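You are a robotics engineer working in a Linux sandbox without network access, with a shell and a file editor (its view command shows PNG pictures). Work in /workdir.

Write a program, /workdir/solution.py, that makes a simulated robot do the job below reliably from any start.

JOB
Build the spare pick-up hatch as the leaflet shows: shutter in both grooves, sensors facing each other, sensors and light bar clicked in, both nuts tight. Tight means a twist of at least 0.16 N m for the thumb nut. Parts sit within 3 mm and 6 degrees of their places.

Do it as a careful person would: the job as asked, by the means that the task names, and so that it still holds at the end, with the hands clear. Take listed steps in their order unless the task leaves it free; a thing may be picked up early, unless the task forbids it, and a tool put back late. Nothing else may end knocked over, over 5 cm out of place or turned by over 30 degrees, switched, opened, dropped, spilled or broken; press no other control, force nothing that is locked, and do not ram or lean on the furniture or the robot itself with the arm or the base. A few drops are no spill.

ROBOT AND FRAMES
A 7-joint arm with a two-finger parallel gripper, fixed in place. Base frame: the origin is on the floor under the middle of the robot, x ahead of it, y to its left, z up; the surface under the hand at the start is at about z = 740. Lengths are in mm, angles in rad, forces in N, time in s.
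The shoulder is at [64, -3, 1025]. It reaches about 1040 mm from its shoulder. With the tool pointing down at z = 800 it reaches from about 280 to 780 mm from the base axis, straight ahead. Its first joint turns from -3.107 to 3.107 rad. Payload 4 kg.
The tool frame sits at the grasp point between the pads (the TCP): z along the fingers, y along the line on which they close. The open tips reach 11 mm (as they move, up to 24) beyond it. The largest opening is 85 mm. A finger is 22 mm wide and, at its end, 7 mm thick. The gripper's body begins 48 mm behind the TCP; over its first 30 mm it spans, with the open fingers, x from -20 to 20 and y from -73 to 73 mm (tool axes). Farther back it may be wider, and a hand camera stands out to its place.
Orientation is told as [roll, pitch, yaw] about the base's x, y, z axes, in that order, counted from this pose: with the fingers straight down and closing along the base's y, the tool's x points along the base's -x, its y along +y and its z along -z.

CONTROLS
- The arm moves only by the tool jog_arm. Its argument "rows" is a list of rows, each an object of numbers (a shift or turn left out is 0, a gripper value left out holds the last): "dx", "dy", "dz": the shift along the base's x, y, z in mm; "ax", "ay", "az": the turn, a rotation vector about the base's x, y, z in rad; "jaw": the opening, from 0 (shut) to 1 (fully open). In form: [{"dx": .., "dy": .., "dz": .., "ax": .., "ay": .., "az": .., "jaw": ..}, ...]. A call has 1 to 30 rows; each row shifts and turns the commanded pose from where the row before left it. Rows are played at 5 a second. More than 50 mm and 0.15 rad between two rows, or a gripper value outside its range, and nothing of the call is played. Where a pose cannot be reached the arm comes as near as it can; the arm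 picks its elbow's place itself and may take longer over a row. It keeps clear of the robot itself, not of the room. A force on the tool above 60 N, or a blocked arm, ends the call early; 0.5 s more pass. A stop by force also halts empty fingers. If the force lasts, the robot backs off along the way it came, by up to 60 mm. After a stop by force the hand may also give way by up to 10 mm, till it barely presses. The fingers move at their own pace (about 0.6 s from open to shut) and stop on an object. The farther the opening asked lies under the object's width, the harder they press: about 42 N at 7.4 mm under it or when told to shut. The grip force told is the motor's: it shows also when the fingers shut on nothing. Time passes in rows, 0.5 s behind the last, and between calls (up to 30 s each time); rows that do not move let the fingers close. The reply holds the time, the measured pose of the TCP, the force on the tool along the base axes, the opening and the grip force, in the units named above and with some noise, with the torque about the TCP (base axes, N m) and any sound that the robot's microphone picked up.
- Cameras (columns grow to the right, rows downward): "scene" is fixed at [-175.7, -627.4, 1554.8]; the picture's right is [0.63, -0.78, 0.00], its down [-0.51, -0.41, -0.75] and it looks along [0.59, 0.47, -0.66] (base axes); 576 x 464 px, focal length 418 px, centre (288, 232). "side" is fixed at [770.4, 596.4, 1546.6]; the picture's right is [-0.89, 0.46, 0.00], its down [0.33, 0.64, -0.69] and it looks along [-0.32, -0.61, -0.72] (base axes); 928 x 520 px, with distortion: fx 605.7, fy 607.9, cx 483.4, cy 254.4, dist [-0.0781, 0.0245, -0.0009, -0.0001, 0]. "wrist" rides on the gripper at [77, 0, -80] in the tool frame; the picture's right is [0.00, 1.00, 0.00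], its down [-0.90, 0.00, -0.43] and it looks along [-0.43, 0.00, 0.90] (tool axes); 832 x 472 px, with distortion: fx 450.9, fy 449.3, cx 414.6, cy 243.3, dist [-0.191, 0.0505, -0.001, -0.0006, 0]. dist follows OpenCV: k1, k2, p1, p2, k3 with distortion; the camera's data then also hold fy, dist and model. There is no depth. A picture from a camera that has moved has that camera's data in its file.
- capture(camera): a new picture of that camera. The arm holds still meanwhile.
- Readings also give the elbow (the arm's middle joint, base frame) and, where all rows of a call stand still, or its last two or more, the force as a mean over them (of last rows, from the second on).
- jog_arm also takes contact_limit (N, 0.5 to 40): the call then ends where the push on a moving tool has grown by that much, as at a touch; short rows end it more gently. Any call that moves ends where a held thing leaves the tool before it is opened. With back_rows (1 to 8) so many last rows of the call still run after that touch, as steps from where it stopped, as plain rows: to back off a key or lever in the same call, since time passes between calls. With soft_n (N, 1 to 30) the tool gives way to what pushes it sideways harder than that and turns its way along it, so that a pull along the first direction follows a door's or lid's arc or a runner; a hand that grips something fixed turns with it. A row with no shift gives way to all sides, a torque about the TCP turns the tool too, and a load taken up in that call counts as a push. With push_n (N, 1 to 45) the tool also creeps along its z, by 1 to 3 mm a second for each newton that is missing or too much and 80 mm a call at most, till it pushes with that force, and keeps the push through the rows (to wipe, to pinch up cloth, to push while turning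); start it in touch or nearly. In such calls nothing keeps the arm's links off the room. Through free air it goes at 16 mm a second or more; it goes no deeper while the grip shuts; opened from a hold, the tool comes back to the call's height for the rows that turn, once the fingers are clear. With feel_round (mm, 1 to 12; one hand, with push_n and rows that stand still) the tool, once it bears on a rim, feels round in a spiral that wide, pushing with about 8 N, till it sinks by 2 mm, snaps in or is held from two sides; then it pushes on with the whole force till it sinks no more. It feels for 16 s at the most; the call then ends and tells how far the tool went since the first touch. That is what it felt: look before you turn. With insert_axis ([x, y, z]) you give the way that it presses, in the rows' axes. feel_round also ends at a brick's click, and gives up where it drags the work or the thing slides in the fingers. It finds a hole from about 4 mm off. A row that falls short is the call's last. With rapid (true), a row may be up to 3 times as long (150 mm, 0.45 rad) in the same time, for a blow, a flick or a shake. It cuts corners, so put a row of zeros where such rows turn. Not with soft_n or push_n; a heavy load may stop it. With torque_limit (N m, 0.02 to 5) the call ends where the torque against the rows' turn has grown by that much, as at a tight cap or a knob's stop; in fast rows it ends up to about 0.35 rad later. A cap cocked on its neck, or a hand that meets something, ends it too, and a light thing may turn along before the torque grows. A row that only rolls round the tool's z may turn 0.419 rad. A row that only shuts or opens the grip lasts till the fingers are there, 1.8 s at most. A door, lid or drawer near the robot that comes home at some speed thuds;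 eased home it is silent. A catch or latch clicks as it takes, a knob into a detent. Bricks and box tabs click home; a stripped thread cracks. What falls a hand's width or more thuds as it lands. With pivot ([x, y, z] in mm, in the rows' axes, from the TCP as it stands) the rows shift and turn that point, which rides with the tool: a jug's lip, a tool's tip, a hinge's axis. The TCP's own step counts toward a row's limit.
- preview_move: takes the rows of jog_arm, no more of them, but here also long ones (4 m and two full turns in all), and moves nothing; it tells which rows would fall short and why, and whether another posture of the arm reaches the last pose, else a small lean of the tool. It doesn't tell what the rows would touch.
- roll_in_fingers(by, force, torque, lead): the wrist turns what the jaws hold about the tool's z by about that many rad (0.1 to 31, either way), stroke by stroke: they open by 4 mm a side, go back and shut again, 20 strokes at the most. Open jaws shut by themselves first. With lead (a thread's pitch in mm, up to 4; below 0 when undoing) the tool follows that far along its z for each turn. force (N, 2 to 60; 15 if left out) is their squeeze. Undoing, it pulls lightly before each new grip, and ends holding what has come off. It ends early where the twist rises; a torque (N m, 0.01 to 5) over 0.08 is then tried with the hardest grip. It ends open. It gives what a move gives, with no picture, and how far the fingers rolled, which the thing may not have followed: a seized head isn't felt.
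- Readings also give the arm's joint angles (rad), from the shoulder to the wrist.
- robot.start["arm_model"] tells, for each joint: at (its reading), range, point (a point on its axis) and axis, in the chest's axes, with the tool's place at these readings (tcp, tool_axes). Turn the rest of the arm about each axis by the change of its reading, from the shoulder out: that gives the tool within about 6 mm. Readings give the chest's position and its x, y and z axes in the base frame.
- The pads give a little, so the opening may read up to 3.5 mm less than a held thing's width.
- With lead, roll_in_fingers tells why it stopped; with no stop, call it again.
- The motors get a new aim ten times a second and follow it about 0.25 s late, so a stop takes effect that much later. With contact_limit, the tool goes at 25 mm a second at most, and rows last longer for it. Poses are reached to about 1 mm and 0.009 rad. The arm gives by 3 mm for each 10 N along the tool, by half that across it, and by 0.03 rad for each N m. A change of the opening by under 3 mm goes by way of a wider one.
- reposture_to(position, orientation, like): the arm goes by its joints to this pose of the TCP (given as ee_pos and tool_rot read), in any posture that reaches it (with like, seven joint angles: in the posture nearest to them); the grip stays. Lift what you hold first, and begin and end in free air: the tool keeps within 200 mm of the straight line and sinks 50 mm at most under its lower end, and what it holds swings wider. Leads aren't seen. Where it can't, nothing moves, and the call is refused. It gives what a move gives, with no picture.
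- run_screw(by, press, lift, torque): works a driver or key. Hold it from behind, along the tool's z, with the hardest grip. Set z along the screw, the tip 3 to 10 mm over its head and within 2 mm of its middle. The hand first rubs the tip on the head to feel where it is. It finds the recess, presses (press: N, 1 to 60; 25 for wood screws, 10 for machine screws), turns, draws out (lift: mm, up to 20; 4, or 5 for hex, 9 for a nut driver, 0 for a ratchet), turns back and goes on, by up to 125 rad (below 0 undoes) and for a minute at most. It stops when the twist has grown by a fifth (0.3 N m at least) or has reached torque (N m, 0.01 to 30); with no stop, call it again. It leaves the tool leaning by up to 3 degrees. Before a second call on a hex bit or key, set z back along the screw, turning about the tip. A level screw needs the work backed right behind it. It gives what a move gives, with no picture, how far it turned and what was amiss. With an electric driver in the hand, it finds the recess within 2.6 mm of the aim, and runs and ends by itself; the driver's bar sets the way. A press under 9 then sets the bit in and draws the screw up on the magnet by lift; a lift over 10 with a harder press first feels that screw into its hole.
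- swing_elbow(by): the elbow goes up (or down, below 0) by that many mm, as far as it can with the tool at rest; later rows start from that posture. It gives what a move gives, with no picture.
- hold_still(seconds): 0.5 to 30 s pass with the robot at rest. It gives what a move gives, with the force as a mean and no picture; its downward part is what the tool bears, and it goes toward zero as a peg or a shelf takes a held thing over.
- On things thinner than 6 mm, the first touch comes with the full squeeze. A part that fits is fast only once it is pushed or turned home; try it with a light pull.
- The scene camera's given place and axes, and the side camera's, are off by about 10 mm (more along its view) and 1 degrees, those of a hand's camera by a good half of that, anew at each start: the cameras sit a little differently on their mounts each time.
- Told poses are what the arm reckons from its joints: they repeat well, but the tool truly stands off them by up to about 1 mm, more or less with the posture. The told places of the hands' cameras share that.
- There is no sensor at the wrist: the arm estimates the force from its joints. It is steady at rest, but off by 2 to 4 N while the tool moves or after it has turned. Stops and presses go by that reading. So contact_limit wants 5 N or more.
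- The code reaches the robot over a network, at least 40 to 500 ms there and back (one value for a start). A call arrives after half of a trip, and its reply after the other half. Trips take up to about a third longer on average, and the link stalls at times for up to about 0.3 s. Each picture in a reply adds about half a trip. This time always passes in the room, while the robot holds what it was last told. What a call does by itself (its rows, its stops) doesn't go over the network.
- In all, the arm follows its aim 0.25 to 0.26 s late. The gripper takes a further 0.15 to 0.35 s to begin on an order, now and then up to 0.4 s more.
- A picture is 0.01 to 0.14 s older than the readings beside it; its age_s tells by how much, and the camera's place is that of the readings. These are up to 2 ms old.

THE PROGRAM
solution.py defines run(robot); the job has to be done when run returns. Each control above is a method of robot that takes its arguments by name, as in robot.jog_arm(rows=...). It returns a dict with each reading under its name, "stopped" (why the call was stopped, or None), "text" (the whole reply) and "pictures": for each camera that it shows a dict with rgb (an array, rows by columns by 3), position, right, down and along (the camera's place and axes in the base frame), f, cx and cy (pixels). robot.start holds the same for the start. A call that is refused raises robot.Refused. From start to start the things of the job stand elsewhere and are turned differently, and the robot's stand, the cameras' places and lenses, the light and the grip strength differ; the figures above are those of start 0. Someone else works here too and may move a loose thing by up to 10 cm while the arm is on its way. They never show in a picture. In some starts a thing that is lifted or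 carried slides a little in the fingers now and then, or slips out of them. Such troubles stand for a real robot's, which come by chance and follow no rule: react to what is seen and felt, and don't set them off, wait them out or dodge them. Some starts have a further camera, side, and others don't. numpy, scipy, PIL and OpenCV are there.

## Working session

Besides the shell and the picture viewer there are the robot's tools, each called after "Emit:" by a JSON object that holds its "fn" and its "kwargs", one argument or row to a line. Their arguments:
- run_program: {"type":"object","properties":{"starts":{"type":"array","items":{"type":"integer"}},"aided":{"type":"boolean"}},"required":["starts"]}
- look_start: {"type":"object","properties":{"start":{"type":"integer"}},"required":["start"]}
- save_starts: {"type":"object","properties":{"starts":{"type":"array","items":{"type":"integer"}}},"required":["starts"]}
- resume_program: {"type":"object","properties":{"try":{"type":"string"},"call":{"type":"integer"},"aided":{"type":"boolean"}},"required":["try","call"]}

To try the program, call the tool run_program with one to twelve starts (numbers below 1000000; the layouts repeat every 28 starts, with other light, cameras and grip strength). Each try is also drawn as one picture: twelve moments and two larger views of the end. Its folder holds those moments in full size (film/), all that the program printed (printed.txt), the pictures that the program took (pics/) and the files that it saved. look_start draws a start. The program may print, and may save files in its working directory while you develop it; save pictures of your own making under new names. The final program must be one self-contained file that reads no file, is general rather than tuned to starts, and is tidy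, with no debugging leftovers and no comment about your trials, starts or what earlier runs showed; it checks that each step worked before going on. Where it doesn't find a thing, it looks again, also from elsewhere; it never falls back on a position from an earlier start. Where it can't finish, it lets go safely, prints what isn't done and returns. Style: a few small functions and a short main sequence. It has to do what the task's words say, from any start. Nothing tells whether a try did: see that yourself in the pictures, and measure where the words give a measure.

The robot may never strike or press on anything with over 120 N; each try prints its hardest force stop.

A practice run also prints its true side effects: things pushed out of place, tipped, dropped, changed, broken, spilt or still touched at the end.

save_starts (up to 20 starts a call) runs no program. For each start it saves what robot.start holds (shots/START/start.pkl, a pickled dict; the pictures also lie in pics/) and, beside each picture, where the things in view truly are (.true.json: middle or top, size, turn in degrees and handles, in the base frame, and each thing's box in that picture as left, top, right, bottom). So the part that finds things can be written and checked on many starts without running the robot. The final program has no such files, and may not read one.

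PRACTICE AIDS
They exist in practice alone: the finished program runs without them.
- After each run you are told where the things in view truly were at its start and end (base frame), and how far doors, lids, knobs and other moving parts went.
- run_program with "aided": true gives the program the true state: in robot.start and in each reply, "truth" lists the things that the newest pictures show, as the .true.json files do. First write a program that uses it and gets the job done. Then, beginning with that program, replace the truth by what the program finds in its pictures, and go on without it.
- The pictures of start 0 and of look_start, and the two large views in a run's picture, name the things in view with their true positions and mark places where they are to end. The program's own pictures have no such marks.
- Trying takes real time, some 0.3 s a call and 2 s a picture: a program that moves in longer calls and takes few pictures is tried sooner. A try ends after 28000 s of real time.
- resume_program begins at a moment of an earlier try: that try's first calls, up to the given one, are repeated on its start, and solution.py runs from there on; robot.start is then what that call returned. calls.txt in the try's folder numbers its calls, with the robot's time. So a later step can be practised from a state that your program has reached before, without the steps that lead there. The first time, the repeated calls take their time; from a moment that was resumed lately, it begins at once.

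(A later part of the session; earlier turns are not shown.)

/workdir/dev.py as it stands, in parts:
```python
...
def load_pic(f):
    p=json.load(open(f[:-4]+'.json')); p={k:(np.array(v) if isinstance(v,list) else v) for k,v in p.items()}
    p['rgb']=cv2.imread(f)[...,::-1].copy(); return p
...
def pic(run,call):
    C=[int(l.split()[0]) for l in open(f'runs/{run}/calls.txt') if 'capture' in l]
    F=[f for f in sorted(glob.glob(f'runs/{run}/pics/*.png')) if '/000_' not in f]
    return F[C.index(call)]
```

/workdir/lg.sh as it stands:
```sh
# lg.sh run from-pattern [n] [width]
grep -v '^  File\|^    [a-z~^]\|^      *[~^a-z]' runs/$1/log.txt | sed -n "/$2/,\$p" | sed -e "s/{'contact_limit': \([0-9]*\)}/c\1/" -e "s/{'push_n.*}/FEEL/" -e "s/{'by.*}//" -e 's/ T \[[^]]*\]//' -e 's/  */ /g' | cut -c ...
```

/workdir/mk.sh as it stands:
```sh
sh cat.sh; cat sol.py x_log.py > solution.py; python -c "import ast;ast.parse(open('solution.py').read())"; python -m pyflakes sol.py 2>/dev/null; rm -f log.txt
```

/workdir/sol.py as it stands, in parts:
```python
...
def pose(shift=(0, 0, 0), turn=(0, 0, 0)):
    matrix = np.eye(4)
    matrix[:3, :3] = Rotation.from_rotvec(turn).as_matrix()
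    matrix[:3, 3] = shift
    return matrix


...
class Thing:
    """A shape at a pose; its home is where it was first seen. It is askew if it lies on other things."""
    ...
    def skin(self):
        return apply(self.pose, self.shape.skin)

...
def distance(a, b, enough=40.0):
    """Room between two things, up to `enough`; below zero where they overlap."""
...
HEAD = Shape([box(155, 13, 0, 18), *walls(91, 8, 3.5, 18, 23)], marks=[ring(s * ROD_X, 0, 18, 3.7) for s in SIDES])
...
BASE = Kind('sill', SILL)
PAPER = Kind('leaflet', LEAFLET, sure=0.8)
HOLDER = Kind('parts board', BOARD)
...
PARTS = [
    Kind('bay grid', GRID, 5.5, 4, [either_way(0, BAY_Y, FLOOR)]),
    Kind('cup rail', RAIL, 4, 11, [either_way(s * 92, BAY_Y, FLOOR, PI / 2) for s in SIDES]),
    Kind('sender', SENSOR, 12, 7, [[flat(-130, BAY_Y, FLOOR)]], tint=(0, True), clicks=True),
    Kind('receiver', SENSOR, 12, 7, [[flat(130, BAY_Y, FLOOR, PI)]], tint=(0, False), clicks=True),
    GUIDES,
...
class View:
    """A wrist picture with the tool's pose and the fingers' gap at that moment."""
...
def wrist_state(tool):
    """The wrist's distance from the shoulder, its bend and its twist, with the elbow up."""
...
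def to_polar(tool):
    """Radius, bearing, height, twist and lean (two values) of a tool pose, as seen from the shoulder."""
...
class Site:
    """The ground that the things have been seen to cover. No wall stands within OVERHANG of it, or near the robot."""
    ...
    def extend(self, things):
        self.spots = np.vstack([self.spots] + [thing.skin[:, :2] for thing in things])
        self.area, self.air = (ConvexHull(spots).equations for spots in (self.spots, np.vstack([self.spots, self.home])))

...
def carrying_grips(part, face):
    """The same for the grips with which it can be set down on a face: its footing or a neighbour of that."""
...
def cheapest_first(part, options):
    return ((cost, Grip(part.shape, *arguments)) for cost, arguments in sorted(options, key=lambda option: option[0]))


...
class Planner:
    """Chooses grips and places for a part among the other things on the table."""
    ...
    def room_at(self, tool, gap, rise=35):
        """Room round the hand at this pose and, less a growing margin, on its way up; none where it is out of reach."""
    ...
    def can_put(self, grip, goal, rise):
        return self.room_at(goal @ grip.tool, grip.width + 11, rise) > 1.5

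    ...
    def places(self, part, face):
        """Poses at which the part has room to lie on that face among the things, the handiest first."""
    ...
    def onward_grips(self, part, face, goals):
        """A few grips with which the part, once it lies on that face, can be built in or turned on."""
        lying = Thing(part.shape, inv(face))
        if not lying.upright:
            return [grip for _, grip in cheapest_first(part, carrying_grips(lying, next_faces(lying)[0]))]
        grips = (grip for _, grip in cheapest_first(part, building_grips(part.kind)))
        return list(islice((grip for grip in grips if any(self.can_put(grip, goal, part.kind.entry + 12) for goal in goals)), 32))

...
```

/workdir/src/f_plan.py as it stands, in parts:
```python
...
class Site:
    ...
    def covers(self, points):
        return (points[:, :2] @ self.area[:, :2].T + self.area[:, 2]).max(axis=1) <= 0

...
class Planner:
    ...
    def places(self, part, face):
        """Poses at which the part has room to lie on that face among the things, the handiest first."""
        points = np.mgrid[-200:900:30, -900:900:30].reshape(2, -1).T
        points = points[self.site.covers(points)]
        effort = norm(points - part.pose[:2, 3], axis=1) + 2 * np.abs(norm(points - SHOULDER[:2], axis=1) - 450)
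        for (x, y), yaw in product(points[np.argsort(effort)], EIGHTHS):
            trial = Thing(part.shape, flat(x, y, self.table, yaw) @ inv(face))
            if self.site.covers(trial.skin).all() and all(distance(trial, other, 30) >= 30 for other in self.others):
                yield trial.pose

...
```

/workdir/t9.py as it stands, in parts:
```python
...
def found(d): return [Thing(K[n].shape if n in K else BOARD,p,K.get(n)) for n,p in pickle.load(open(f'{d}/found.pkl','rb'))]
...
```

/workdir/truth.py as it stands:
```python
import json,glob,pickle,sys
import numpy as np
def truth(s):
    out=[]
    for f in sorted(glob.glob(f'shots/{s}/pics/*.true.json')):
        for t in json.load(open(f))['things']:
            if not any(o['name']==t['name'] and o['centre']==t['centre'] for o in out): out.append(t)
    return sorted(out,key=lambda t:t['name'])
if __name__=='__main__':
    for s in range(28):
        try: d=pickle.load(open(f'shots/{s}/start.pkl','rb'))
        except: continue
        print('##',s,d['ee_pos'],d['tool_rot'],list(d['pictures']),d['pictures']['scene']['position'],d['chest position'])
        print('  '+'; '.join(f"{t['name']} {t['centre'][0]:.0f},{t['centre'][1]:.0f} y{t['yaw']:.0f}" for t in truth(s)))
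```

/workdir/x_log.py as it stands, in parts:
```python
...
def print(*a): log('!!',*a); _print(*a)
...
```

```bash
cd /workdir && cat tw.py && cat > t18.py <<'E'
from tw import *
import pickle,time
KK={k.name:k for k in PARTS+[BASE,PAPER,HOLDER]}
W=[Thing(KK[n].shape,p,KK[n]) for n,p in pickle.load(open('runs/022_start24/found.pkl','rb'))]
site=Site(); site.extend(W)
print([(t.kind.name,t.pose[:2,3].round()) for t in W])
W=[t for t in W if t.kind.name in('sill','leaflet','parts board','head bar','thumb nut','light bar')]
sill=[t for t in W if t.kind is BASE][0]
p=[t for t in W if t.shape is HEAD][0]; P=Planner([t for t in W if t is not p],740.6,site)
goals=[sill.pose@s for s in p.kind.seats[0]]
t=time.time(); on=P.onward_grips(p,p.footing,goals); print(len(on),time.time()-t)
pl=list(islice(P.places(p,p.footing),400)); print(len(pl),time.time()-t)
pl=[x for x in pl if any(P.room_at(x@g.tool,g.opening)>3 for g in on)]; print(len(pl),time.time()-t)
for x in pl[:40]: print(x[:2,3].round(),round(np.degrees(np.arctan2(x[1,0],x[0,0]))),end='; ')
gs=[(c,g) for c,g in cheapest_first(p,carrying_grips(p,p.footing)) if P.room_at(p.pose@g.approach,g.opening)>1.5]
print(len(gs))
for c,g in gs[:10]: print(c,g.tool[:3,3].round(),g.approach[:3,2].round(2),sum(P.can_put(g,x,35) for x in pl[:30]),sum(P.can_put(g,x,35) for x in pl))
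E
timeout 500 python t18.py
```

```text
from sol import *
from truth import truth
np.set_printoptions(precision=2,suppress=True,linewidth=200)
KINDS={k.name:k for k in PARTS}
NAMES={'beam sender':'sender','beam receiver':'receiver','shutter pane':'shutter'}
def from_truth(t):
    n=NAMES.get(t['name'],t['name']); x,y,_=t['centre']; yaw=np.radians(t['yaw'])+{'cup rail':PI/2,'receiver':PI}.get(n,0)
    at=flat(x,y,t['foot_top_z'][0],yaw)
    if n in('sender','receiver'): at=at@flat(-1.5)
    sh={'hatch sill':SILL,'parts board':BOARD,'hatch leaflet':LEAFLET}.get(n) or KINDS[n].shape
    th=Thing(sh,at,KINDS.get(n)); th.name=n; return th
def world(s):
    W=[from_truth(t) for t in truth(s)]
    if not any(t.shape is LEAFLET for t in W):
        sl=[t for t in W if t.shape is SILL][0]
        th=Thing(LEAFLET,flat(786,-290,740,np.radians(-88)) if sl.pose[1,3]<50 else flat(778,434,740,np.radians(-48))); th.name='leaflet?'
        if min(distance(th,t) for t in W)>20: W.append(th)
    if not any(t.shape is BOARD for t in W):
        p=[t for t in W if t.shape is PANE][0]; g=[t for t in W if t.shape is GUIDE]; a,b=g[0].pose,g[1].pose; x,y=(a+b)[:2,0]
        th=Thing(BOARD,flat(*(a+b)[:2,3]/2,740,np.arctan2(x,-y))@flat(0,31)); th.name='board?'; W.append(th)
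    return W
[('sill', array([597., 274.])), ('leaflet', array([970., 340.])), ('head bar', array([907., 195.])), ('door guide', array([424., 476.])), ('door guide', array([380., 553.])), ('parts board', array([426., 528.])), ('shutter', array([458., 546.])), ('bay grid', array([737., -73.])), ('light bar', array([766.,  51.])), ('cup rail', array([880.,  66.])), ('cup rail', array([672., 147.])), ('sender', array([295., 395.])), ('receiver', array([325., 330.])), ('thumb nut', array([355., 383.])), ('thumb nut', array([214., 549.]))]
32 0.24466347694396973
2 1.6724574565887451
2 1.6885483264923096
[700. 180.] 45; [700. 180.] -135; 24
52.75 [84.  0. 33.] [-0.5  -0.22 -0.84] 1 1
52.75 [84. -0. 33.] [-0.5  -0.22 -0.84] 1 1
53.72 [46.  0. 33.] [-0.64 -0.2  -0.74] 1 1
53.72 [46. -0. 33.] [-0.64 -0.2  -0.74] 1 1
55.75 [84.  0. 33.] [-0.5  -0.22 -0.84] 1 1
55.75 [84. -0. 33.] [-0.5  -0.22 -0.84] 1 1
56.72 [46.  0. 33.] [-0.64 -0.2  -0.74] 1 1
56.72 [46. -0. 33.] [-0.64 -0.2  -0.74] 1 1
57.75 [86.  0. 33.] [-0.64 -0.2  -0.74] 1 1
57.75 [86. -0. 33.] [-0.64 -0.2  -0.74] 1 1
```

```bash
cd /workdir && python - <<'E'
p='src/f_plan.py'; s=open(p).read()
s=s.replace("""            if self.site.covers(trial.skin).all() and all(distance(trial, other, 30) >= 30 for other in self.others):
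""","""            core = 0.65 * trial.skin + 0.35 * trial.skin.mean(axis=0)
            if self.site.covers(core).all() and all(distance(trial, other, 25) >= 25 for other in self.others):
""")
open(p,'w').write(s)
E
sh mk.sh; timeout 200 python t18.py | cut -c1-600; timeout 370 python t2.py 24 1 2 9 10 11 18 25
```

```text
[('sill', array([597., 274.])), ('leaflet', array([970., 340.])), ('head bar', array([907., 195.])), ('door guide', array([424., 476.])), ('door guide', array([380., 553.])), ('parts board', array([426., 528.])), ('shutter', array([458., 546.])), ('bay grid', array([737., -73.])), ('light bar', array([766.,  51.])), ('cup rail', array([880.,  66.])), ('cup rail', array([672., 147.])), ('sender', array([295., 395.])), ('receiver', array([325., 330.])), ('thumb nut', array([355., 383.])), ('thumb nut', array([214., 549.]))]
32 0.21307373046875
30 2.145632743835449
10 2.2343578338623047
[670. 150.] 45; [670. 150.] -135; [700. 180.] 45; [700. 180.] -135; [700. -30.] 135; [700. -30.] -45; [730.   0.] 135; [730.   0.] -45; [820.  90.] 135; [820.  90.] -45; 24
52.75 [84.  0. 33.] [-0.5  -0.22 -0.84] 5 5
52.75 [84. -0. 33.] [-0.5  -0.22 -0.84] 5 5
53.72 [46.  0. 33.] [-0.64 -0.2  -0.74] 5 5
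53.72 [46. -0. 33.] [-0.64 -0.2  -0.74] 5 5
55.75 [84.  0. 33.] [-0.5  -0.22 -0.84] 5 5
55.75 [84. -0. 33.] [-0.5  -0.22 -0.84] 5 5
56.72 [46.  0. 33.] [-0.64 -0.2  -0.74] 5 5
56.72 [46. -0. 33.] [-0.64 -0.2  -0.74] 5 5
57.75 [86.  0. 33.] [-0.64 -0.2  -0.74] 5 5
57.75 [86. -0. 33.] [-0.64 -0.2  -0.74] 5 5
24 7s span 771 [92. 17.][-9.  9.] [92. 17.][-11.   6.] [92. 17.][-6. 11.] [-92.  17.][ -3. -13.] [-92.  17.][ -3. -13.] sill -> [-18. -21.] 13 span 723; cup rail:fetch(2s,242mm,[ 0.5   0.08 -0.86]) head bar:fetch(3s,115mm,[-0.5  -0.22 -0.84])
1 3s span 633 sender:fetch(2s,427mm,[-0.   -0.17 -0.98])
2 7s span 611 head bar:fetch(5s,20mm,[ 0.    0.17 -0.98])
9 6s span 580 sender:fetch(4s,60mm,[ 0.  0. -1.]) thumb nut:fetch(1s,333mm,[-0.   -0.17 -0.98])
10 1s span 706 thumb nut:fetch(0s,386mm,[ 0.5  -0.   -0.87])
11 2s span 605 thumb nut:fetch(1s,295mm,[-0.   -0.17 -0.98])
18 3s span 666 sender:fetch(2s,208mm,[ 0.  0. -1.])
25 2s span 515 sender:fetch(1s,76mm,[ 0.    0.17 -0.98])
```

Emit:
{"fn": "run_program", "kwargs": {
  "starts": [12,24,1,17],
  "aided": true
}}

```text
start 12: the program ran to its end; ended at 913 s after 301 calls; force stops 0; side effects: none; picture: runs/025_start12/film.png
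truly, at the start (base frame, mm): hatch sill middle [517.0, 324.0, 839.0], turned -129.0 degrees; door guide middle [228.0, 569.0, 832.0], turned -99.0 degrees; cup rail middle [674.0, 259.0, 747.0], turned -23.0 degrees; door guide middle [312.0, 541.0, 832.0], turned -119.0 degrees; cup rail middle [845.0, 111.0, 747.0], turned 51.0 degrees; bay grid middle [745.0, 8.0, 746.0], turned 114.0 degrees; shutter pane middle [290.0, 616.0, 828.0], turned -19.0 degrees; head bar middle [658.0, 153.0, 751.0], turned 47.0 degrees; beam sender middle [363.0, 405.0, 756.0], turned 95.0 degrees; beam receiver middle [202.0, 432.0, 756.0], turned 109.0 degrees; thumb nut middle [257.0, 374.0, 746.0], turned 49.0 degrees; thumb nut middle [542.0, 535.0, 746.0], turned 70.0 degrees; light bar middle [755.0, 169.0, 748.0], turned 39.0 degrees; parts board middle [280.0, 584.0, 761.0], turned -19.0 degrees
truly, at the end (base frame, mm): hatch sill middle [486.0, 309.0, 839.0], turned -136.0 degrees; door guide middle [632.0, 360.0, 833.0], turned -135.0 degrees; cup rail middle [408.0, 258.0, 760.0], turned 44.0 degrees; door guide middle [431.0, 165.0, 833.0], turned 44.0 degrees; cup rail middle [540.0, 387.0, 760.0], turned 44.0 degrees; bay grid middle [474.0, 323.0, 759.0], turned -136.0 degrees; shutter pane middle [531.0, 263.0, 829.0], turned 44.0 degrees; head bar middle [531.0, 262.0, 924.0], turned 44.0 degrees; beam sender middle [566.0, 412.0, 769.0], turned -136.0 degrees; beam receiver middle [381.0, 233.0, 769.0], turned -136.0 degrees; thumb nut middle [634.0, 362.0, 937.0], turned 150.0 degrees; thumb nut middle [429.0, 163.0, 937.0], turned 170.0 degrees; light bar middle [755.0, 169.0, 748.0], turned 39.0 degrees
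light bar: the arm did not get where it was sent
Stopped: the arm did not get where it was sent. Not built in: light bar

start 24: the program ran to its end; ended at 1083 s after 376 calls; force stops 0; side effects: none; picture: runs/025_start24/film.png
truly, at the start (base frame, mm): hatch sill middle [596.0, 275.0, 839.0], turned 46.0 degrees; door guide middle [378.0, 554.0, 832.0], turned -140.0 degrees; cup rail middle [670.0, 148.0, 747.0], turned -67.0 degrees; door guide middle [422.0, 477.0, 832.0], turned -160.0 degrees; cup rail middle [879.0, 67.0, 747.0], turned -146.0 degrees; bay grid middle [737.0, -71.0, 746.0], turned 133.0 degrees; shutter pane middle [455.0, 548.0, 828.0], turned -60.0 degrees; head bar middle [906.0, 196.0, 751.0], turned 130.0 degrees; beam sender middle [293.0, 394.0, 756.0], turned -66.0 degrees; beam receiver middle [324.0, 329.0, 756.0], turned 100.0 degrees; thumb nut middle [353.0, 384.0, 746.0], turned -90.0 degrees; thumb nut middle [212.0, 550.0, 746.0], turned 89.0 degrees; light bar middle [766.0, 52.0, 748.0], turned -37.0 degrees
truly, at the end (base frame, mm): hatch sill middle [580.0, 260.0, 839.0], turned 63.0 degrees; door guide middle [587.0, 415.0, 833.0], turned -117.0 degrees; cup rail middle [638.0, 334.0, 760.0], turned -117.0 degrees; door guide middle [458.0, 166.0, 833.0], turned 62.0 degrees; cup rail middle [554.0, 170.0, 760.0], turned 63.0 degrees; bay grid middle [596.0, 253.0, 759.0], turned -117.0 degrees; shutter pane middle [523.0, 290.0, 829.0], turned -117.0 degrees; head bar middle [523.0, 290.0, 924.0], turned 63.0 degrees; beam sender middle [537.0, 138.0, 769.0], turned 63.0 degrees; beam receiver middle [655.0, 366.0, 769.0], turned 63.0 degrees; thumb nut middle [457.0, 163.0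, 937.0], turned 7.0 degrees; thumb nut middle [587.0, 417.0, 937.0], turned 174.0 degrees; light bar middle [523.0, 290.0, 940.0], turned -117.0 degrees; parts board middle [427.0, 531.0, 761.0], turned -60.0 degrees
The hatch is built.

start 1: the program ran to its end; ended at 407 s after 173 calls; force stops 0; side effects: none; picture: runs/025_start1/film.png
truly, at the start (base frame, mm): hatch sill middle [366.0, 363.0, 839.0], turned -49.0 degrees; door guide middle [94.0, 633.0, 832.0], turned -142.0 degrees; cup rail middle [545.0, -37.0, 747.0], turned -106.0 degrees; door guide middle [135.0, 554.0, 832.0], turned -162.0 degrees; cup rail middle [693.0, -27.0, 747.0], turned -155.0 degrees; bay grid middle [726.0, 103.0, 746.0], turned -116.0 degrees; shutter pane middle [171.0, 623.0, 828.0], turned -62.0 degrees; head bar middle [512.0, 187.0, 751.0], turned 42.0 degrees; beam sender middle [501.0, 596.0, 756.0], turned 121.0 degrees; beam receiver middle [-11.0, 471.0, 756.0], turned -163.0 degrees; thumb nut middle [139.0, 408.0, 746.0], turned 19.0 degrees; thumb nut middle [230.0, 263.0, 746.0], turned -180.0 degrees; light bar middle [551.0, 103.0, 748.0], turned 46.0 degrees; parts board middle [142.0, 608.0, 761.0], turned -62.0 degrees
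truly, at the end (base frame, mm): hatch sill middle [366.0, 363.0, 839.0], turned -49.0 degrees; door guide middle [94.0, 633.0, 832.0], turned -142.0 degrees; cup rail middle [291.0, 420.0, 760.0], turned 131.0 degrees; door guide middle [135.0, 554.0, 832.0], turned -162.0 degrees; cup rail middle [413.0, 282.0, 760.0], turned -49.0 degrees; bay grid middle [352.0, 351.0, 759.0], turned -48.0 degrees; shutter pane middle [171.0, 623.0, 828.0], turned -62.0 degrees; head bar middle [512.0, 187.0, 751.0], turned 42.0 degrees; beam sender middle [504.0, 592.0, 756.0], turned 123.0 degrees; beam receiver middle [-11.0, 471.0, 756.0], turned -163.0 degrees; thumb nut middle [139.0, 408.0, 746.0], turned 19.0 degrees; thumb nut middle [230.0, 263.0, 746.0], turned -180.0 degrees; light bar middle [551.0, 103.0, 748.0], turned 46.0 degrees; hatch leaflet middle [751.0, 421.0, 873.0], turned -51.0 degrees
sender: the fingers missed it
sender: the fingers missed it
sender: the fingers missed it
sender: the fingers missed it
sender: the fingers missed it
sender: the fingers missed it
Stopped: the sender could not be put in its place. Not built in: sender, receiver, door guide, door guide, shutter, head bar, thumb nut, thumb nut, light bar

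start 17: the program ran to its end; ended at 865 s after 268 calls; force stops 0; side effects: none; picture: runs/025_start17/film.png
truly, at the start (base frame, mm): hatch sill middle [491.0, 341.0, 839.0], turned -139.0 degrees; door guide middle [260.0, 601.0, 832.0], turned -100.0 degrees; cup rail middle [496.0, 135.0, 747.0], turned 147.0 degrees; door guide middle [343.0, 569.0, 832.0], turned -120.0 degrees; cup rail middle [794.0, 160.0, 747.0], turned 61.0 degrees; bay grid middle [725.0, 8.0, 746.0], turned 139.0 degrees; shutter pane middle [324.0, 645.0, 828.0], turned -20.0 degrees; head bar middle [645.0, 140.0, 751.0], turned 42.0 degrees; beam sender middle [282.0, 344.0, 756.0], turned 78.0 degrees; beam receiver middle [177.0, 441.0, 756.0], turned -49.0 degrees; thumb nut middle [199.0, 377.0, 746.0], turned -90.0 degrees; thumb nut middle [248.0, 474.0, 746.0], turned 87.0 degrees; light bar middle [691.0, -80.0, 748.0], turned -55.0 degrees
truly, at the end (base frame, mm): hatch sill middle [478.0, 330.0, 839.0], turned -142.0 degrees; door guide middle [407.0, 193.0, 833.0], turned 38.0 degrees; cup rail middle [539.0, 402.0, 760.0], turned -142.0 degrees; door guide middle [628.0, 365.0, 833.0], turned -142.0 degrees; cup rail middle [394.0, 288.0, 760.0], turned -142.0 degrees; bay grid middle [467.0, 345.0, 759.0], turned -142.0 degrees; shutter pane middle [518.0, 280.0, 829.0], turned 38.0 degrees; head bar middle [518.0, 280.0, 924.0], turned 38.0 degrees; beam sender middle [568.0, 423.0, 769.0], turned -142.0 degrees; beam receiver middle [365.0, 265.0, 769.0], turned -142.0 degrees; thumb nut middle [630.0, 367.0, 937.0], turned 7.0 degrees; thumb nut middle [405.0, 191.0, 937.0], turned 167.0 degrees; light bar middle [691.0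, -80.0, 748.0], turned -55.0 degrees
light bar: the arm did not get where it was sent
Stopped: the arm did not get where it was sent. Not built in: light bar
```

```bash
cd /workdir && sh lg.sh 025_start12 '== light' 40 260; echo; sh lg.sh 025_start17 '== light' 40 260; echo; sh lg.sh 025_start1 '== sender' 30 260; echo; grep -n 'shift\|fetch\|wall' runs/025_start{12,24,17}/log.txt | cut -c1-220
```

```text
== light bar [753.9 166.3 740.2 -0. 0. 674.2] call 295 t 902.5
 take w 14.0 38.0 tool [-20. 0. 31.7] axis [ 0. 0. -1.] wrist [697.74 1.28 -2.69]
 #297 jog_ 30 909.7 [478.4, 168.5, 1010.2] F [-3.6, -4.8, -1.9] gap 38.4 0.0 out of reach, approached as far as the arm can: row 21 (row 21: joint 6, 7 at its end (1 is at the shoulder); short by 4.0 mm and 0.07 rad)
 #298 jog_ 30 910.5 [478.0, 168.1, 1010.5] F [-5.1, -5.0, 0.1] gap 38.4 0.0 out of reach, approached as far as the arm can: row 1 (row 1: joint 6, 7 at its end (1 is at the shoulder); short by 7.0 mm and 0.122 rad)
 #299 jog_ 20 911.3 [478.1, 166.5, 1010.6] F [-2.1, -4.7, -1.8] gap 38.4 0.0 out of reach, approached as far as the arm can: row 1 (row 1: joint 6, 7 at its end (1 is at the shoulder); short by 4.0 mm and 0.07 rad)
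!! light bar: the arm did not get where it was sent
 #300 jog_ 5 912.3 [477.3, 166.2, 1017.8] F [-3.4, -3.8, -0.2] gap 38.4 0.0 out of reach, approached as far as the arm can: row 2 (row 2: joint 6, 7 at its end (1 is at the shoulder); short by 10.0 mm and 0.0 rad)
!! Stopped: the arm did not get where it was sent. Not built in: light bar
 #301 jog_ 5 913.3 [476.8, 165.1, 1024.3] F [-2.3, -5.8, -2.2] gap 38.4 0.1 out of reach, approached as far as the arm can: row 2 (row 2: joint 6, 7 at its end (1 is at the shoulder); short by 10.0 mm and 0.0 rad)
wall 1493 sim 913.3 cpu 84 calls 301 pics 79

== light bar [ 688.5 -80.1 740.2 0. -0. 2181.3] call 262 t 854.1
 take w 14.0 38.0 tool [-20. 0. 31.7] axis [ 0. 0. -1.] wrist [649.63 1.09 -0.81]
 #264 jog_ 30 860.3 [479.5, 157.3, 1011.2] F [-1.6, 1.6, 6.4] gap 38.0 0.1 out of reach, approached as far as the arm can: row 18 (row 18: joint 6, 7 at its end (1 is at the shoulder); short by 6.0 mm and 0.07 rad)
 #265 jog_ 30 861.2 [479.4, 156.4, 1011.4] F [-0.5, 1.5, 7.0] gap 38.0 0.0 out of reach, approached as far as the arm can: row 1 (row 1: joint 6, 7 at its end (1 is at the shoulder); short by 12.0 mm and 0.122 rad)
!! light bar: the arm did not get where it was sent
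 #267 jog_ 6 863.3 [478.4, 155.5, 1018.7] F [-0.9, 1.6, 5.8] gap 38.0 0.0 out of reach, approached as far as the arm can: row 3 (row 3: joint 6, 7 at its end (1 is at the shoulder); short by 8.0 mm and 0.0 rad)
!! Stopped: the arm did not get where it was sent. Not built in: light bar
 #268 jog_ 5 864.4 [478.2, 154.4, 1026.6] F [-2.4, 0.9, 6.0] gap 38.0 0.0 out of reach, approached as far as the arm can: row 2 (row 2: joint 6, 7 at its end (1 is at the shoulder); short by 10.0 mm and 0.0 rad)
wall 1417 sim 864.4 cpu 88 calls 268 pics 73

== sender [ 501.1 594.5 739.8 0. 0. 2134.7] call 77 t 185.7
 fetch to [ 100. 450. 739.7 0. 0. 3141.6]
 take w 22.0 46.0 tool [ 0. 1.7 28.4] axis [-0. -0.17 -0.98] wrist [690.56 1.07 -0.43]
 #80 fit sender 0.91 [-0.1 1. 0. -0. -0. -7.5] true-est [ 1.6 0. -0. ] tilt 0
!! sender: the fingers missed it
found again sender call 92 [ 501.8 592.8 739.9 0.1 0. 2125.7] up [0. 0. 1.] askew False [([501.0, 595.0, 756.0], 0, [740.0, 772.0])]
== sender [ 501.8 592.8 739.9 0.1 0. 2125.7] call 92 t 219.6
 fetch to [ 100. 450. 739.7 0. 0. 3141.6]
 take w 22.0 46.0 tool [ 0. 1.7 28.4] axis [-0. -0.17 -0.98] wrist [689.72 1.07 -0.44]
 #96 fit sender 0.89 [ 0.3 0.8 0. -0. -0.1 9.6] true-est [ 1.3 -0.5 0.1] tilt 0
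!! sender: the fingers missed it
found again sender call 108 [ 502. 592.1 740.1 0.1 -0. 2131.4] up [0. 0. 1.] askew False [([502.0, 594.0, 756.0], 0, [740.0, 772.0])]
== sender [ 502. 592.1 740.1 0.1 -0. 2131.4] call 108 t 256.6
 fetch to [ 100. 450. 739.7 0. 0. 3141.6]
 take w 22.0 46.0 tool [ 0. 1.7 28.4] axis [-0. -0.17 -0.98] wrist [689.14 1.07 -0.43]
 #112 fit sender 0.88 [-0. 0.7 0. -0. -0. 7.2] true-est [ 1.7 -0.2 0.2] tilt 0
!! sender: the fingers missed it
found again sender call 124 [ 502.8 592.4 740.1 0.2 -0. 2134. ] up [0. 0. 1.] askew False [([503.0, 594.0, 756.0], 0, [740.0, 772.0])]
== sender [ 502.8 592.4 740.1 0.2 -0. 2134. ] call 124 t 295.7
 fetch to [ 100. 450. 739.7 0. 0. 3141.6]
 take w 22.0 46.0 tool [ 0. 1.7 28.4] axis [-0. -0.17 -0.98] wrist [689.85 1.07 -0.43]
 #128 fit sender 0.94 [-0.1 0.5 0. -0. -0.1 11.5] true-est [1.5 0.2 0.3] tilt 0
!! sender: the fingers missed it
found again sender call 140 [ 503.1 591.7 740.2 0.2 -0.1 2125.1] up [0. 0. 1.] askew False [([503.0, 594.0, 756.0], 0, [740.0, 772.0])]
== sender [ 503.1 591.7 740.2 0.2 -0.1 2125.1] call 140 t 331.8
 fetch to [ 100. 450. 739.7 0. 0. 3141.6]
 take w 22.0 46.0 tool [ 0. 1.7 28.4] axis [-0. -0.17 -0.98] wrist [689.65 1.07 -0.43]
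 #144 fit sender 0.90 [ 0. 0.4 0. -0. -0. 22.5] true-est [ 1.5 -0.5 0.3] tilt 0
!! sender: the fingers missed it
found again sender call 156 [ 504.1 590.6 740.3 0.2 -0.1 2144.4] up [0. 0. 1.] askew False [([504.0, 593.0, 756.0], 0, [740.0, 772.0])]

runs/025_start12/log.txt:2:  shift sill [92. 17. 12.] [11.26 -6.5   0.  ] gone [-0.49  0.26  0.32  0.    0.    0.  ] span 761.9914698576328
runs/025_start12/log.txt:5:  shift sill [92. 17. 12.] [11.26 -6.5   0.  ] gone [-9.41 -2.89  0.63 -0.   -0.   -0.03] span 752.7929403778877
runs/025_start12/log.txt:8:  shift sill [92. 17. 12.] [ 9.19 -9.19  0.  ] gone [-18.68  -6.61   0.41  -0.    -0.    -0.06] span 742.5716671576315
runs/025_start12/log.txt:11:  shift sill [-92.  17.  12.] [12.56  3.36  0.  ] gone [-25.86  -6.01   0.79  -0.    -0.    -0.09] span 736.2662119376353
runs/025_start12/log.txt:168:wall 1493 sim 913.3 cpu 84 calls 301 pics 79
runs/025_start24/log.txt:2:  shift sill [92. 17. 12.] [-9.19  9.19  0.  ] gone [ 0.5   0.28  0.66  0.    0.   -0.01] span 771.0873025631231
runs/025_start24/log.txt:5:  shift sill [92. 17. 12.] [-9.19  9.19  0.  ] gone [-7.15  0.05  0.72  0.    0.    0.03] span 761.8458557345481
runs/025_start24/log.txt:8:  shift sill [-92.  17.  12.] [-9.19 -9.19  0.  ] gone [-15.35  -0.75   0.62   0.     0.     0.07] span 751.8330381413774
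runs/025_start24/log.txt:11:  shift sill [92. 17. 12.] [-3.36 12.56  0.  ] gone [-14.94  -9.7    0.88   0.     0.     0.1 ] span 744.2298553671187
runs/025_start24/log.txt:14:  shift sill [-92.  17.  12.] [ -6.5  -11.26   0.  ] gone [-21.64  -7.3    0.76   0.     0.     0.14] span 736.4852076107691
runs/025_start24/log.txt:17:  shift sill [ 92. -53.  12.] [ 6.5  11.26  0.  ] gone [-18.57 -14.38   0.74   0.     0.     0.18] span 730.8381485550717
runs/025_start24/log.txt:20:  shift sill [-92.  17.  12.] [ -3.36 -12.56   0.  ] gone [-22.57  -8.16   0.27   0.     0.     0.22] span 727.2097919256682
runs/025_start24/log.txt:35:  fetch to [ 640.    30.   740.7    0.     0.  1570.8]
runs/025_start24/log.txt:126:  fetch to [ 820.   120.   740.7    0.     0.  2356.2]
runs/025_start24/log.txt:183:wall 1684 sim 1083.1 cpu 96 calls 376 pics 92
runs/025_start17/log.txt:2:  shift sill [92. 17. 12.] [11.26 -6.5   0.  ] gone [ 0.31  0.5   0.23  0.    0.   -0.01] span 745.2155835357128
runs/025_start17/log.txt:5:  shift sill [-92.  17.  12.] [11.26  6.5   0.  ] gone [-9.59 -2.    0.22 -0.   -0.   -0.04] span 734.7978060551753
runs/025_start17/log.txt:156:wall 1417 sim 864.4 cpu 88 calls 268 pics 73
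```

```bash
cd /workdir && ls runs/025_start1 && sed -n '78,88p' runs/025_start1/calls.txt | cut -c1-400; echo; sed -n '288,301p' runs/025_start12/calls.txt | cut -c1-300; sh lg.sh 025_start12 '== thumb' 40 260 | tail -32
```

```text
calls.txt
film
film.png
fits.pkl
log.txt
pics
printed.txt
solution.py
78 189.6 s jog_arm
79 194.8 s jog_arm
80 194.9 s capture
81 196.9 s jog_arm
82 199.6 s jog_arm
83 201.1 s jog_arm
84 202.7 s jog_arm
85 204.7 s jog_arm
86 211.4 s jog_arm
87 213.7 s jog_arm
88 213.8 s capture

288 729.6 s jog_arm
289 732.0 s jog_arm
290 732.1 s capture
291 798.5 s roll_in_fingers
292 858.9 s roll_in_fingers
293 900.8 s roll_in_fingers
294 902.5 s jog_arm
295 902.6 s capture
296 904.7 s jog_arm
297 909.7 s jog_arm
298 910.5 s jog_arm
299 911.3 s jog_arm
300 912.3 s jog_arm
301 913.3 s jog_arm
 #272 hold [ 0. -0.1 0.1] true-est [ 0.6 -0.9 0.1] tilt 0
 lower to -3: 6.1 [ 0.2 -0. 6.1 -2.1 -3.8 2.2] F [0.6, 1.3, 0.4]
 #273 roll 0 596.1 [634.0, 362.2, 960.4] F [0.4, -3.1, -0.7] gap 37.2 0.0 fingers rolled: 15.533 strokes: 6
 #274 roll 0 668.4 [633.8, 362.2, 958.3] F [0.2, -2.7, 0.5] gap 36.8 0.2 fingers rolled: 15.708 strokes: 6
 #275 roll 0 707.7 [634.3, 362.3, 957.1] F [0.2, 1.2, -1.4] gap 36.4 0.0 fingers rolled: 4.747 strokes: 4 stopped: the twist at the wrist rose to the torque asked for
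 #277 fit sill 0.85 [-0.2 -0.4 0. 0.9 0.7 -0.7] true-est [-0.1 -0.5 -0.1] tilt 0
 #277 fit thumb nut 0.99 [-0.2 -0.1 -0. 0. -0.1 0. ] true-est [-0.2 -0.9 0.1] tilt 0
 seated [-143.1 65.2 190.6 0. 0. 0. ]
== thumb nut [ 541.9 533.4 740.3 0. 0. 2719.9] call 277 t 709.3
 take w 23.8 47.8 tool [ 0. 0. 26.8] axis [ 0. 0. -1.] wrist [720.74 1.41 0.31]
 #280 fit thumb nut 0.90 [-0. 0.1 0. 0. -0. 0. ] true-est [ 1.5 -0.6 0.3] tilt 0
 #284 memo 0.91 241 [ 0. 0. -0.] true-est [ 0.5 -1. 0.3] tilt 0
 #287 hold [-0. 0. 0.] true-est [ 0.7 -1.2 0.8] tilt 0
 #287 fit sill 0.79 [ 0.6 0.2 0. 0.7 -0.5 1.8] true-est [ 0.7 -0.6 2.6] tilt 0
 #290 hold [ 0. -0.1 0. ] true-est [ 1. -0.7 -0.2] tilt 0
 lower to -3: 5.8 [-0.3 -0. 5.7 2.3 -2.6 2. ] F [-0.7, -0.2, -0.9]
 #291 roll 0 798.5 [428.7, 162.9, 962.6] F [-3.0, -4.3, -0.8] gap 35.2 0.0 fingers rolled: 16.755 strokes: 6
 #292 roll 0 858.9 [429.1, 162.9, 961.4] F [-2.5, -4.7, 0.0] gap 35.2 0.1 fingers rolled: 12.566 strokes: 5
 #293 roll 0 900.8 [428.3, 163.2, 961.2] F [-1.8, -3.9, 0.6] gap 35.2 0.0 fingers rolled: 6.109 strokes: 4 stopped: the twist at the wrist rose to the torque asked for
 #295 fit sill 0.79 [-0.6 0.7 0.1 -0.3 0.2 -1.4] true-est [0.4 1.4 2.7] tilt 0
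 #295 fit thumb nut 0.81 [ 0.3 -0.5 -0. 0. -0. -0. ] true-est [ 0.1 0.8 -0. ] tilt 0
 seated [142.5 64.7 190.6 0. 0. 0. ]
== light bar [753.9 166.3 740.2 -0. 0. 674.2] call 295 t 902.5
 take w 14.0 38.0 tool [-20. 0. 31.7] axis [ 0. 0. -1.] wrist [697.74 1.28 -2.69]
 #297 jog_ 30 909.7 [478.4, 168.5, 1010.2] F [-3.6, -4.8, -1.9] gap 38.4 0.0 out of reach, approached as far as the arm can: row 21 (row 21: joint 6, 7 at its end (1 is at the shoulder); short by 4.0 mm and 0.07 rad)
 #298 jog_ 30 910.5 [478.0, 168.1, 1010.5] F [-5.1, -5.0, 0.1] gap 38.4 0.0 out of reach, approached as far as the arm can: row 1 (row 1: joint 6, 7 at its end (1 is at the shoulder); short by 7.0 mm and 0.122 rad)
 #299 jog_ 20 911.3 [478.1, 166.5, 1010.6] F [-2.1, -4.7, -1.8] gap 38.4 0.0 out of reach, approached as far as the arm can: row 1 (row 1: joint 6, 7 at its end (1 is at the shoulder); short by 4.0 mm and 0.07 rad)
!! light bar: the arm did not get where it was sent
 #300 jog_ 5 912.3 [477.3, 166.2, 1017.8] F [-3.4, -3.8, -0.2] gap 38.4 0.0 out of reach, approached as far as the arm can: row 2 (row 2: joint 6, 7 at its end (1 is at the shoulder); short by 10.0 mm and 0.0 rad)
!! Stopped: the arm did not get where it was sent. Not built in: light bar
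 #301 jog_ 5 913.3 [476.8, 165.1, 1024.3] F [-2.3, -5.8, -2.2] gap 38.4 0.1 out of reach, approached as far as the arm can: row 2 (row 2: joint 6, 7 at its end (1 is at the shoulder); short by 10.0 mm and 0.0 rad)
wall 1493 sim 913.3 cpu 84 calls 301 pics 79
```

```bash
cd /workdir && cat dev.py | head -60; ls runs/025_start12/pics | tail -5; cat runs/025_start12/pics/295_wrist.json | head -c 1200; python - <<'E'
import pickle
s=pickle.load(open('shots/0/start.pkl','rb'))
print(s.keys())
for j in s['arm_model']['joints'] if 'joints' in s['arm_model'] else s['arm_model']: print(j)
E
```

```text
import glob,json,pickle,sys,os
import numpy as np, cv2
np.set_printoptions(precision=2,suppress=True,linewidth=200)
def load_pic(f):
    p=json.load(open(f[:-4]+'.json')); p={k:(np.array(v) if isinstance(v,list) else v) for k,v in p.items()}
    p['rgb']=cv2.imread(f)[...,::-1].copy(); return p
def bright(v,sc=2):
    a=np.clip((v.image[...,::-1]/np.percentile(v.image,99))**.8*250,0,255).astype('uint8')
    return cv2.resize(a,None,fx=sc,fy=sc,interpolation=cv2.INTER_CUBIC)
def dots(a,uv,sc=2,col=(0,255,0),r=12):
    for q in uv:
        if abs(q).max()<3000: cv2.circle(a,(int(((q[0]+.5)*sc-.5)*16),int(((q[1]+.5)*sc-.5)*16)),r,col,-1,cv2.LINE_AA,4)
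    return a
def pic(run,call):
    C=[int(l.split()[0]) for l in open(f'runs/{run}/calls.txt') if 'capture' in l]
    F=[f for f in sorted(glob.glob(f'runs/{run}/pics/*.png')) if '/000_' not in f]
    return F[C.index(call)]
330_wrist.png
333_wrist.json
333_wrist.png
340_wrist.json
340_wrist.png
{"position": [602.8, 334.4, 1019.4], "right": [0.7168, -0.6973, 0.0057], "down": [-0.6295, -0.6434, 0.4356], "along": [-0.3002, -0.3159, -0.9001], "f": 450.9, "cx": 414.6, "cy": 243.3, "fy": 449.3, "dist": [-0.191, 0.0505, -0.001, -0.0006, 0], "model": "radial", "age_s": 0.037}dict_keys(['stopped', 'text', 'time', 'ee_pos', 'tool_rot', 'wrist_force', 'ft_torque', 'finger_gap', 'grip_force', 'joint angles', 'elbow', 'chest position', 'chest axes', 'pictures', 'arm_model'])
at
range
point
axis
slides
tcp
tool_axes
```

```bash
cd /workdir && cat > t19.py <<'E'
from dev import *
from sol import *
import pickle
s=pickle.load(open('shots/0/start.pkl','rb')); print(s['arm_model']['range'])
for run,calls in (('025_start12',(277,280,284,287,290,295)),('025_start17',None)):
    C=[int(l.split()[0]) for l in open(f'runs/{run}/calls.txt') if 'capture' in l]
    for c in calls or C[-7:]:
        v=View(load_pic(pic(run,c)),30); print(run,c,v.tool[:3,3],np.array(wrist_state(v.tool)),to_polar(v.tool))
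E
python t19.py; sh lg.sh 025_start17 '== thumb' 40 260 | tail -22 | head -16
```

```text
[[-3.05433, 3.05433], [-2.19911, 2.19911], [-3.05433, 3.05433], [0.03491, 2.53073], [-3.05433, 3.05433], [-2.04204, 2.04204], [-3.05433, 3.05433]]
025_start12 277 [ 633.92  361.28 1006.84] [726.36   1.76  -0.46] [ 678.16    0.56 1006.84   -0.46   -0.02   -0.04]
025_start12 280 [542.12 533.43 827.42] [726.45   1.54   0.32] [719.02   0.84 827.42   0.32  -0.    -0.  ]
025_start12 284 [542.67 533.08 767.41] [720.59   1.41   0.32] [719.13   0.83 767.41   0.32  -0.    -0.  ]
025_start12 287 [428.33 161.62 973.95] [479.02   1.1    0.36] [402.23   0.41 973.95   0.36   0.     0.  ]
025_start12 290 [428.78 161.73 964.01] [474.05   1.07   0.36] [402.68   0.41 964.01   0.36   0.     0.  ]
025_start12 295 [ 428.67  161.94 1011.72] [497.9    1.2    3.13] [ 402.66    0.41 1011.72    3.15   -0.02   -0.01]
025_start17 239 [630.09 366.83 962.67] [722.27   1.7    0.09] [677.91   0.57 962.67   0.09   0.     0.  ]
025_start17 244 [ 629.4   366.13 1006.88] [723.85   1.73  -0.44] [ 676.96    0.57 1006.88   -0.45    0.01   -0.05]
025_start17 247 [247.67 472.48 826.89] [519.92   0.84   0.16] [508.39   1.19 826.89   0.17  -0.    -0.  ]
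025_start17 251 [247.03 472.21 766.59] [510.2    0.7    0.16] [507.9    1.19 766.59   0.16   0.    -0.  ]
025_start17 254 [402.87 189.89 973.15] [470.49   1.09   0.15] [391.94   0.51 973.15   0.16  -0.     0.01]
025_start17 257 [403.18 189.96 963.87] [464.38   1.05   0.17] [392.25   0.51 963.87   0.16   0.01   0.  ]
025_start17 262 [ 404.59  190.46 1012.55] [490.99   1.2    2.98] [ 393.72    0.5  1012.55    2.98    0.     -0.01]
 take w 23.8 47.8 tool [ 0. 0. 26.8] axis [ 0. 0. -1.] wrist [511.5 0.71 0.17]
 #247 fit thumb nut 0.96 [-0.3 0.3 0. 0. 0. -0. ] true-est [1.2 0.7 0.3] tilt 0
 #251 memo 0.84 238 [ 0.4 -0. 0. ] true-est [0.9 0.6 0.1] tilt 0
 #254 hold [0. 0. 0.] true-est [ 0.7 -0.2 0.7] tilt 0
 #254 fit sill 0.87 [ 0.8 0.4 0. 0.1 -1. 1.1] true-est [1.5 0.6 2.5] tilt 0
 #257 hold [ 0. -0.1 0.1] true-est [1. 0.4 0.3] tilt 0
 lower to -3: 6.3 [ 0.4 -0. 6.3 5.5 -1.3 2.1] F [-0.7, -1.1, -0.6]
 #258 roll 0 749.3 [405.0, 190.3, 962.5] F [-0.9, -0.9, 5.9] gap 36.0 0.1 fingers rolled: 16.581 strokes: 6
 #259 roll 0 809.9 [404.8, 190.4, 962.0] F [-2.0, 0.2, 4.6] gap 35.2 0.0 fingers rolled: 12.566 strokes: 5
 #260 roll 0 852.4 [404.7, 190.4, 962.2] F [-2.9, -1.3, 4.2] gap 35.2 0.1 fingers rolled: 6.109 strokes: 4 stopped: the twist at the wrist rose to the torque asked for
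 #262 fit sill 0.86 [-1. 0. 0.1 0.6 0.7 -1.9] true-est [-0.8 -0.4 2.6] tilt 0
 #262 fit thumb nut 0.74 [ 0.3 -0.2 0. 0.1 0. 0. ] true-est [-0.8 -0.3 -0.1] tilt 0
 seated [142.7 65.2 190.6 0. 0. 0. ]
== light bar [ 688.5 -80.1 740.2 0. -0. 2181.3] call 262 t 854.1
 take w 14.0 38.0 tool [-20. 0. 31.7] axis [ 0. 0. -1.] wrist [649.63 1.09 -0.81]
 #264 jog_ 30 860.3 [479.5, 157.3, 1011.2] F [-1.6, 1.6, 6.4] gap 38.0 0.1 out of reach, approached as far as the arm can: row 18 (row 18: joint 6, 7 at its end (1 is at the shoulder); short by 6.0 mm and 0.07 rad)
```

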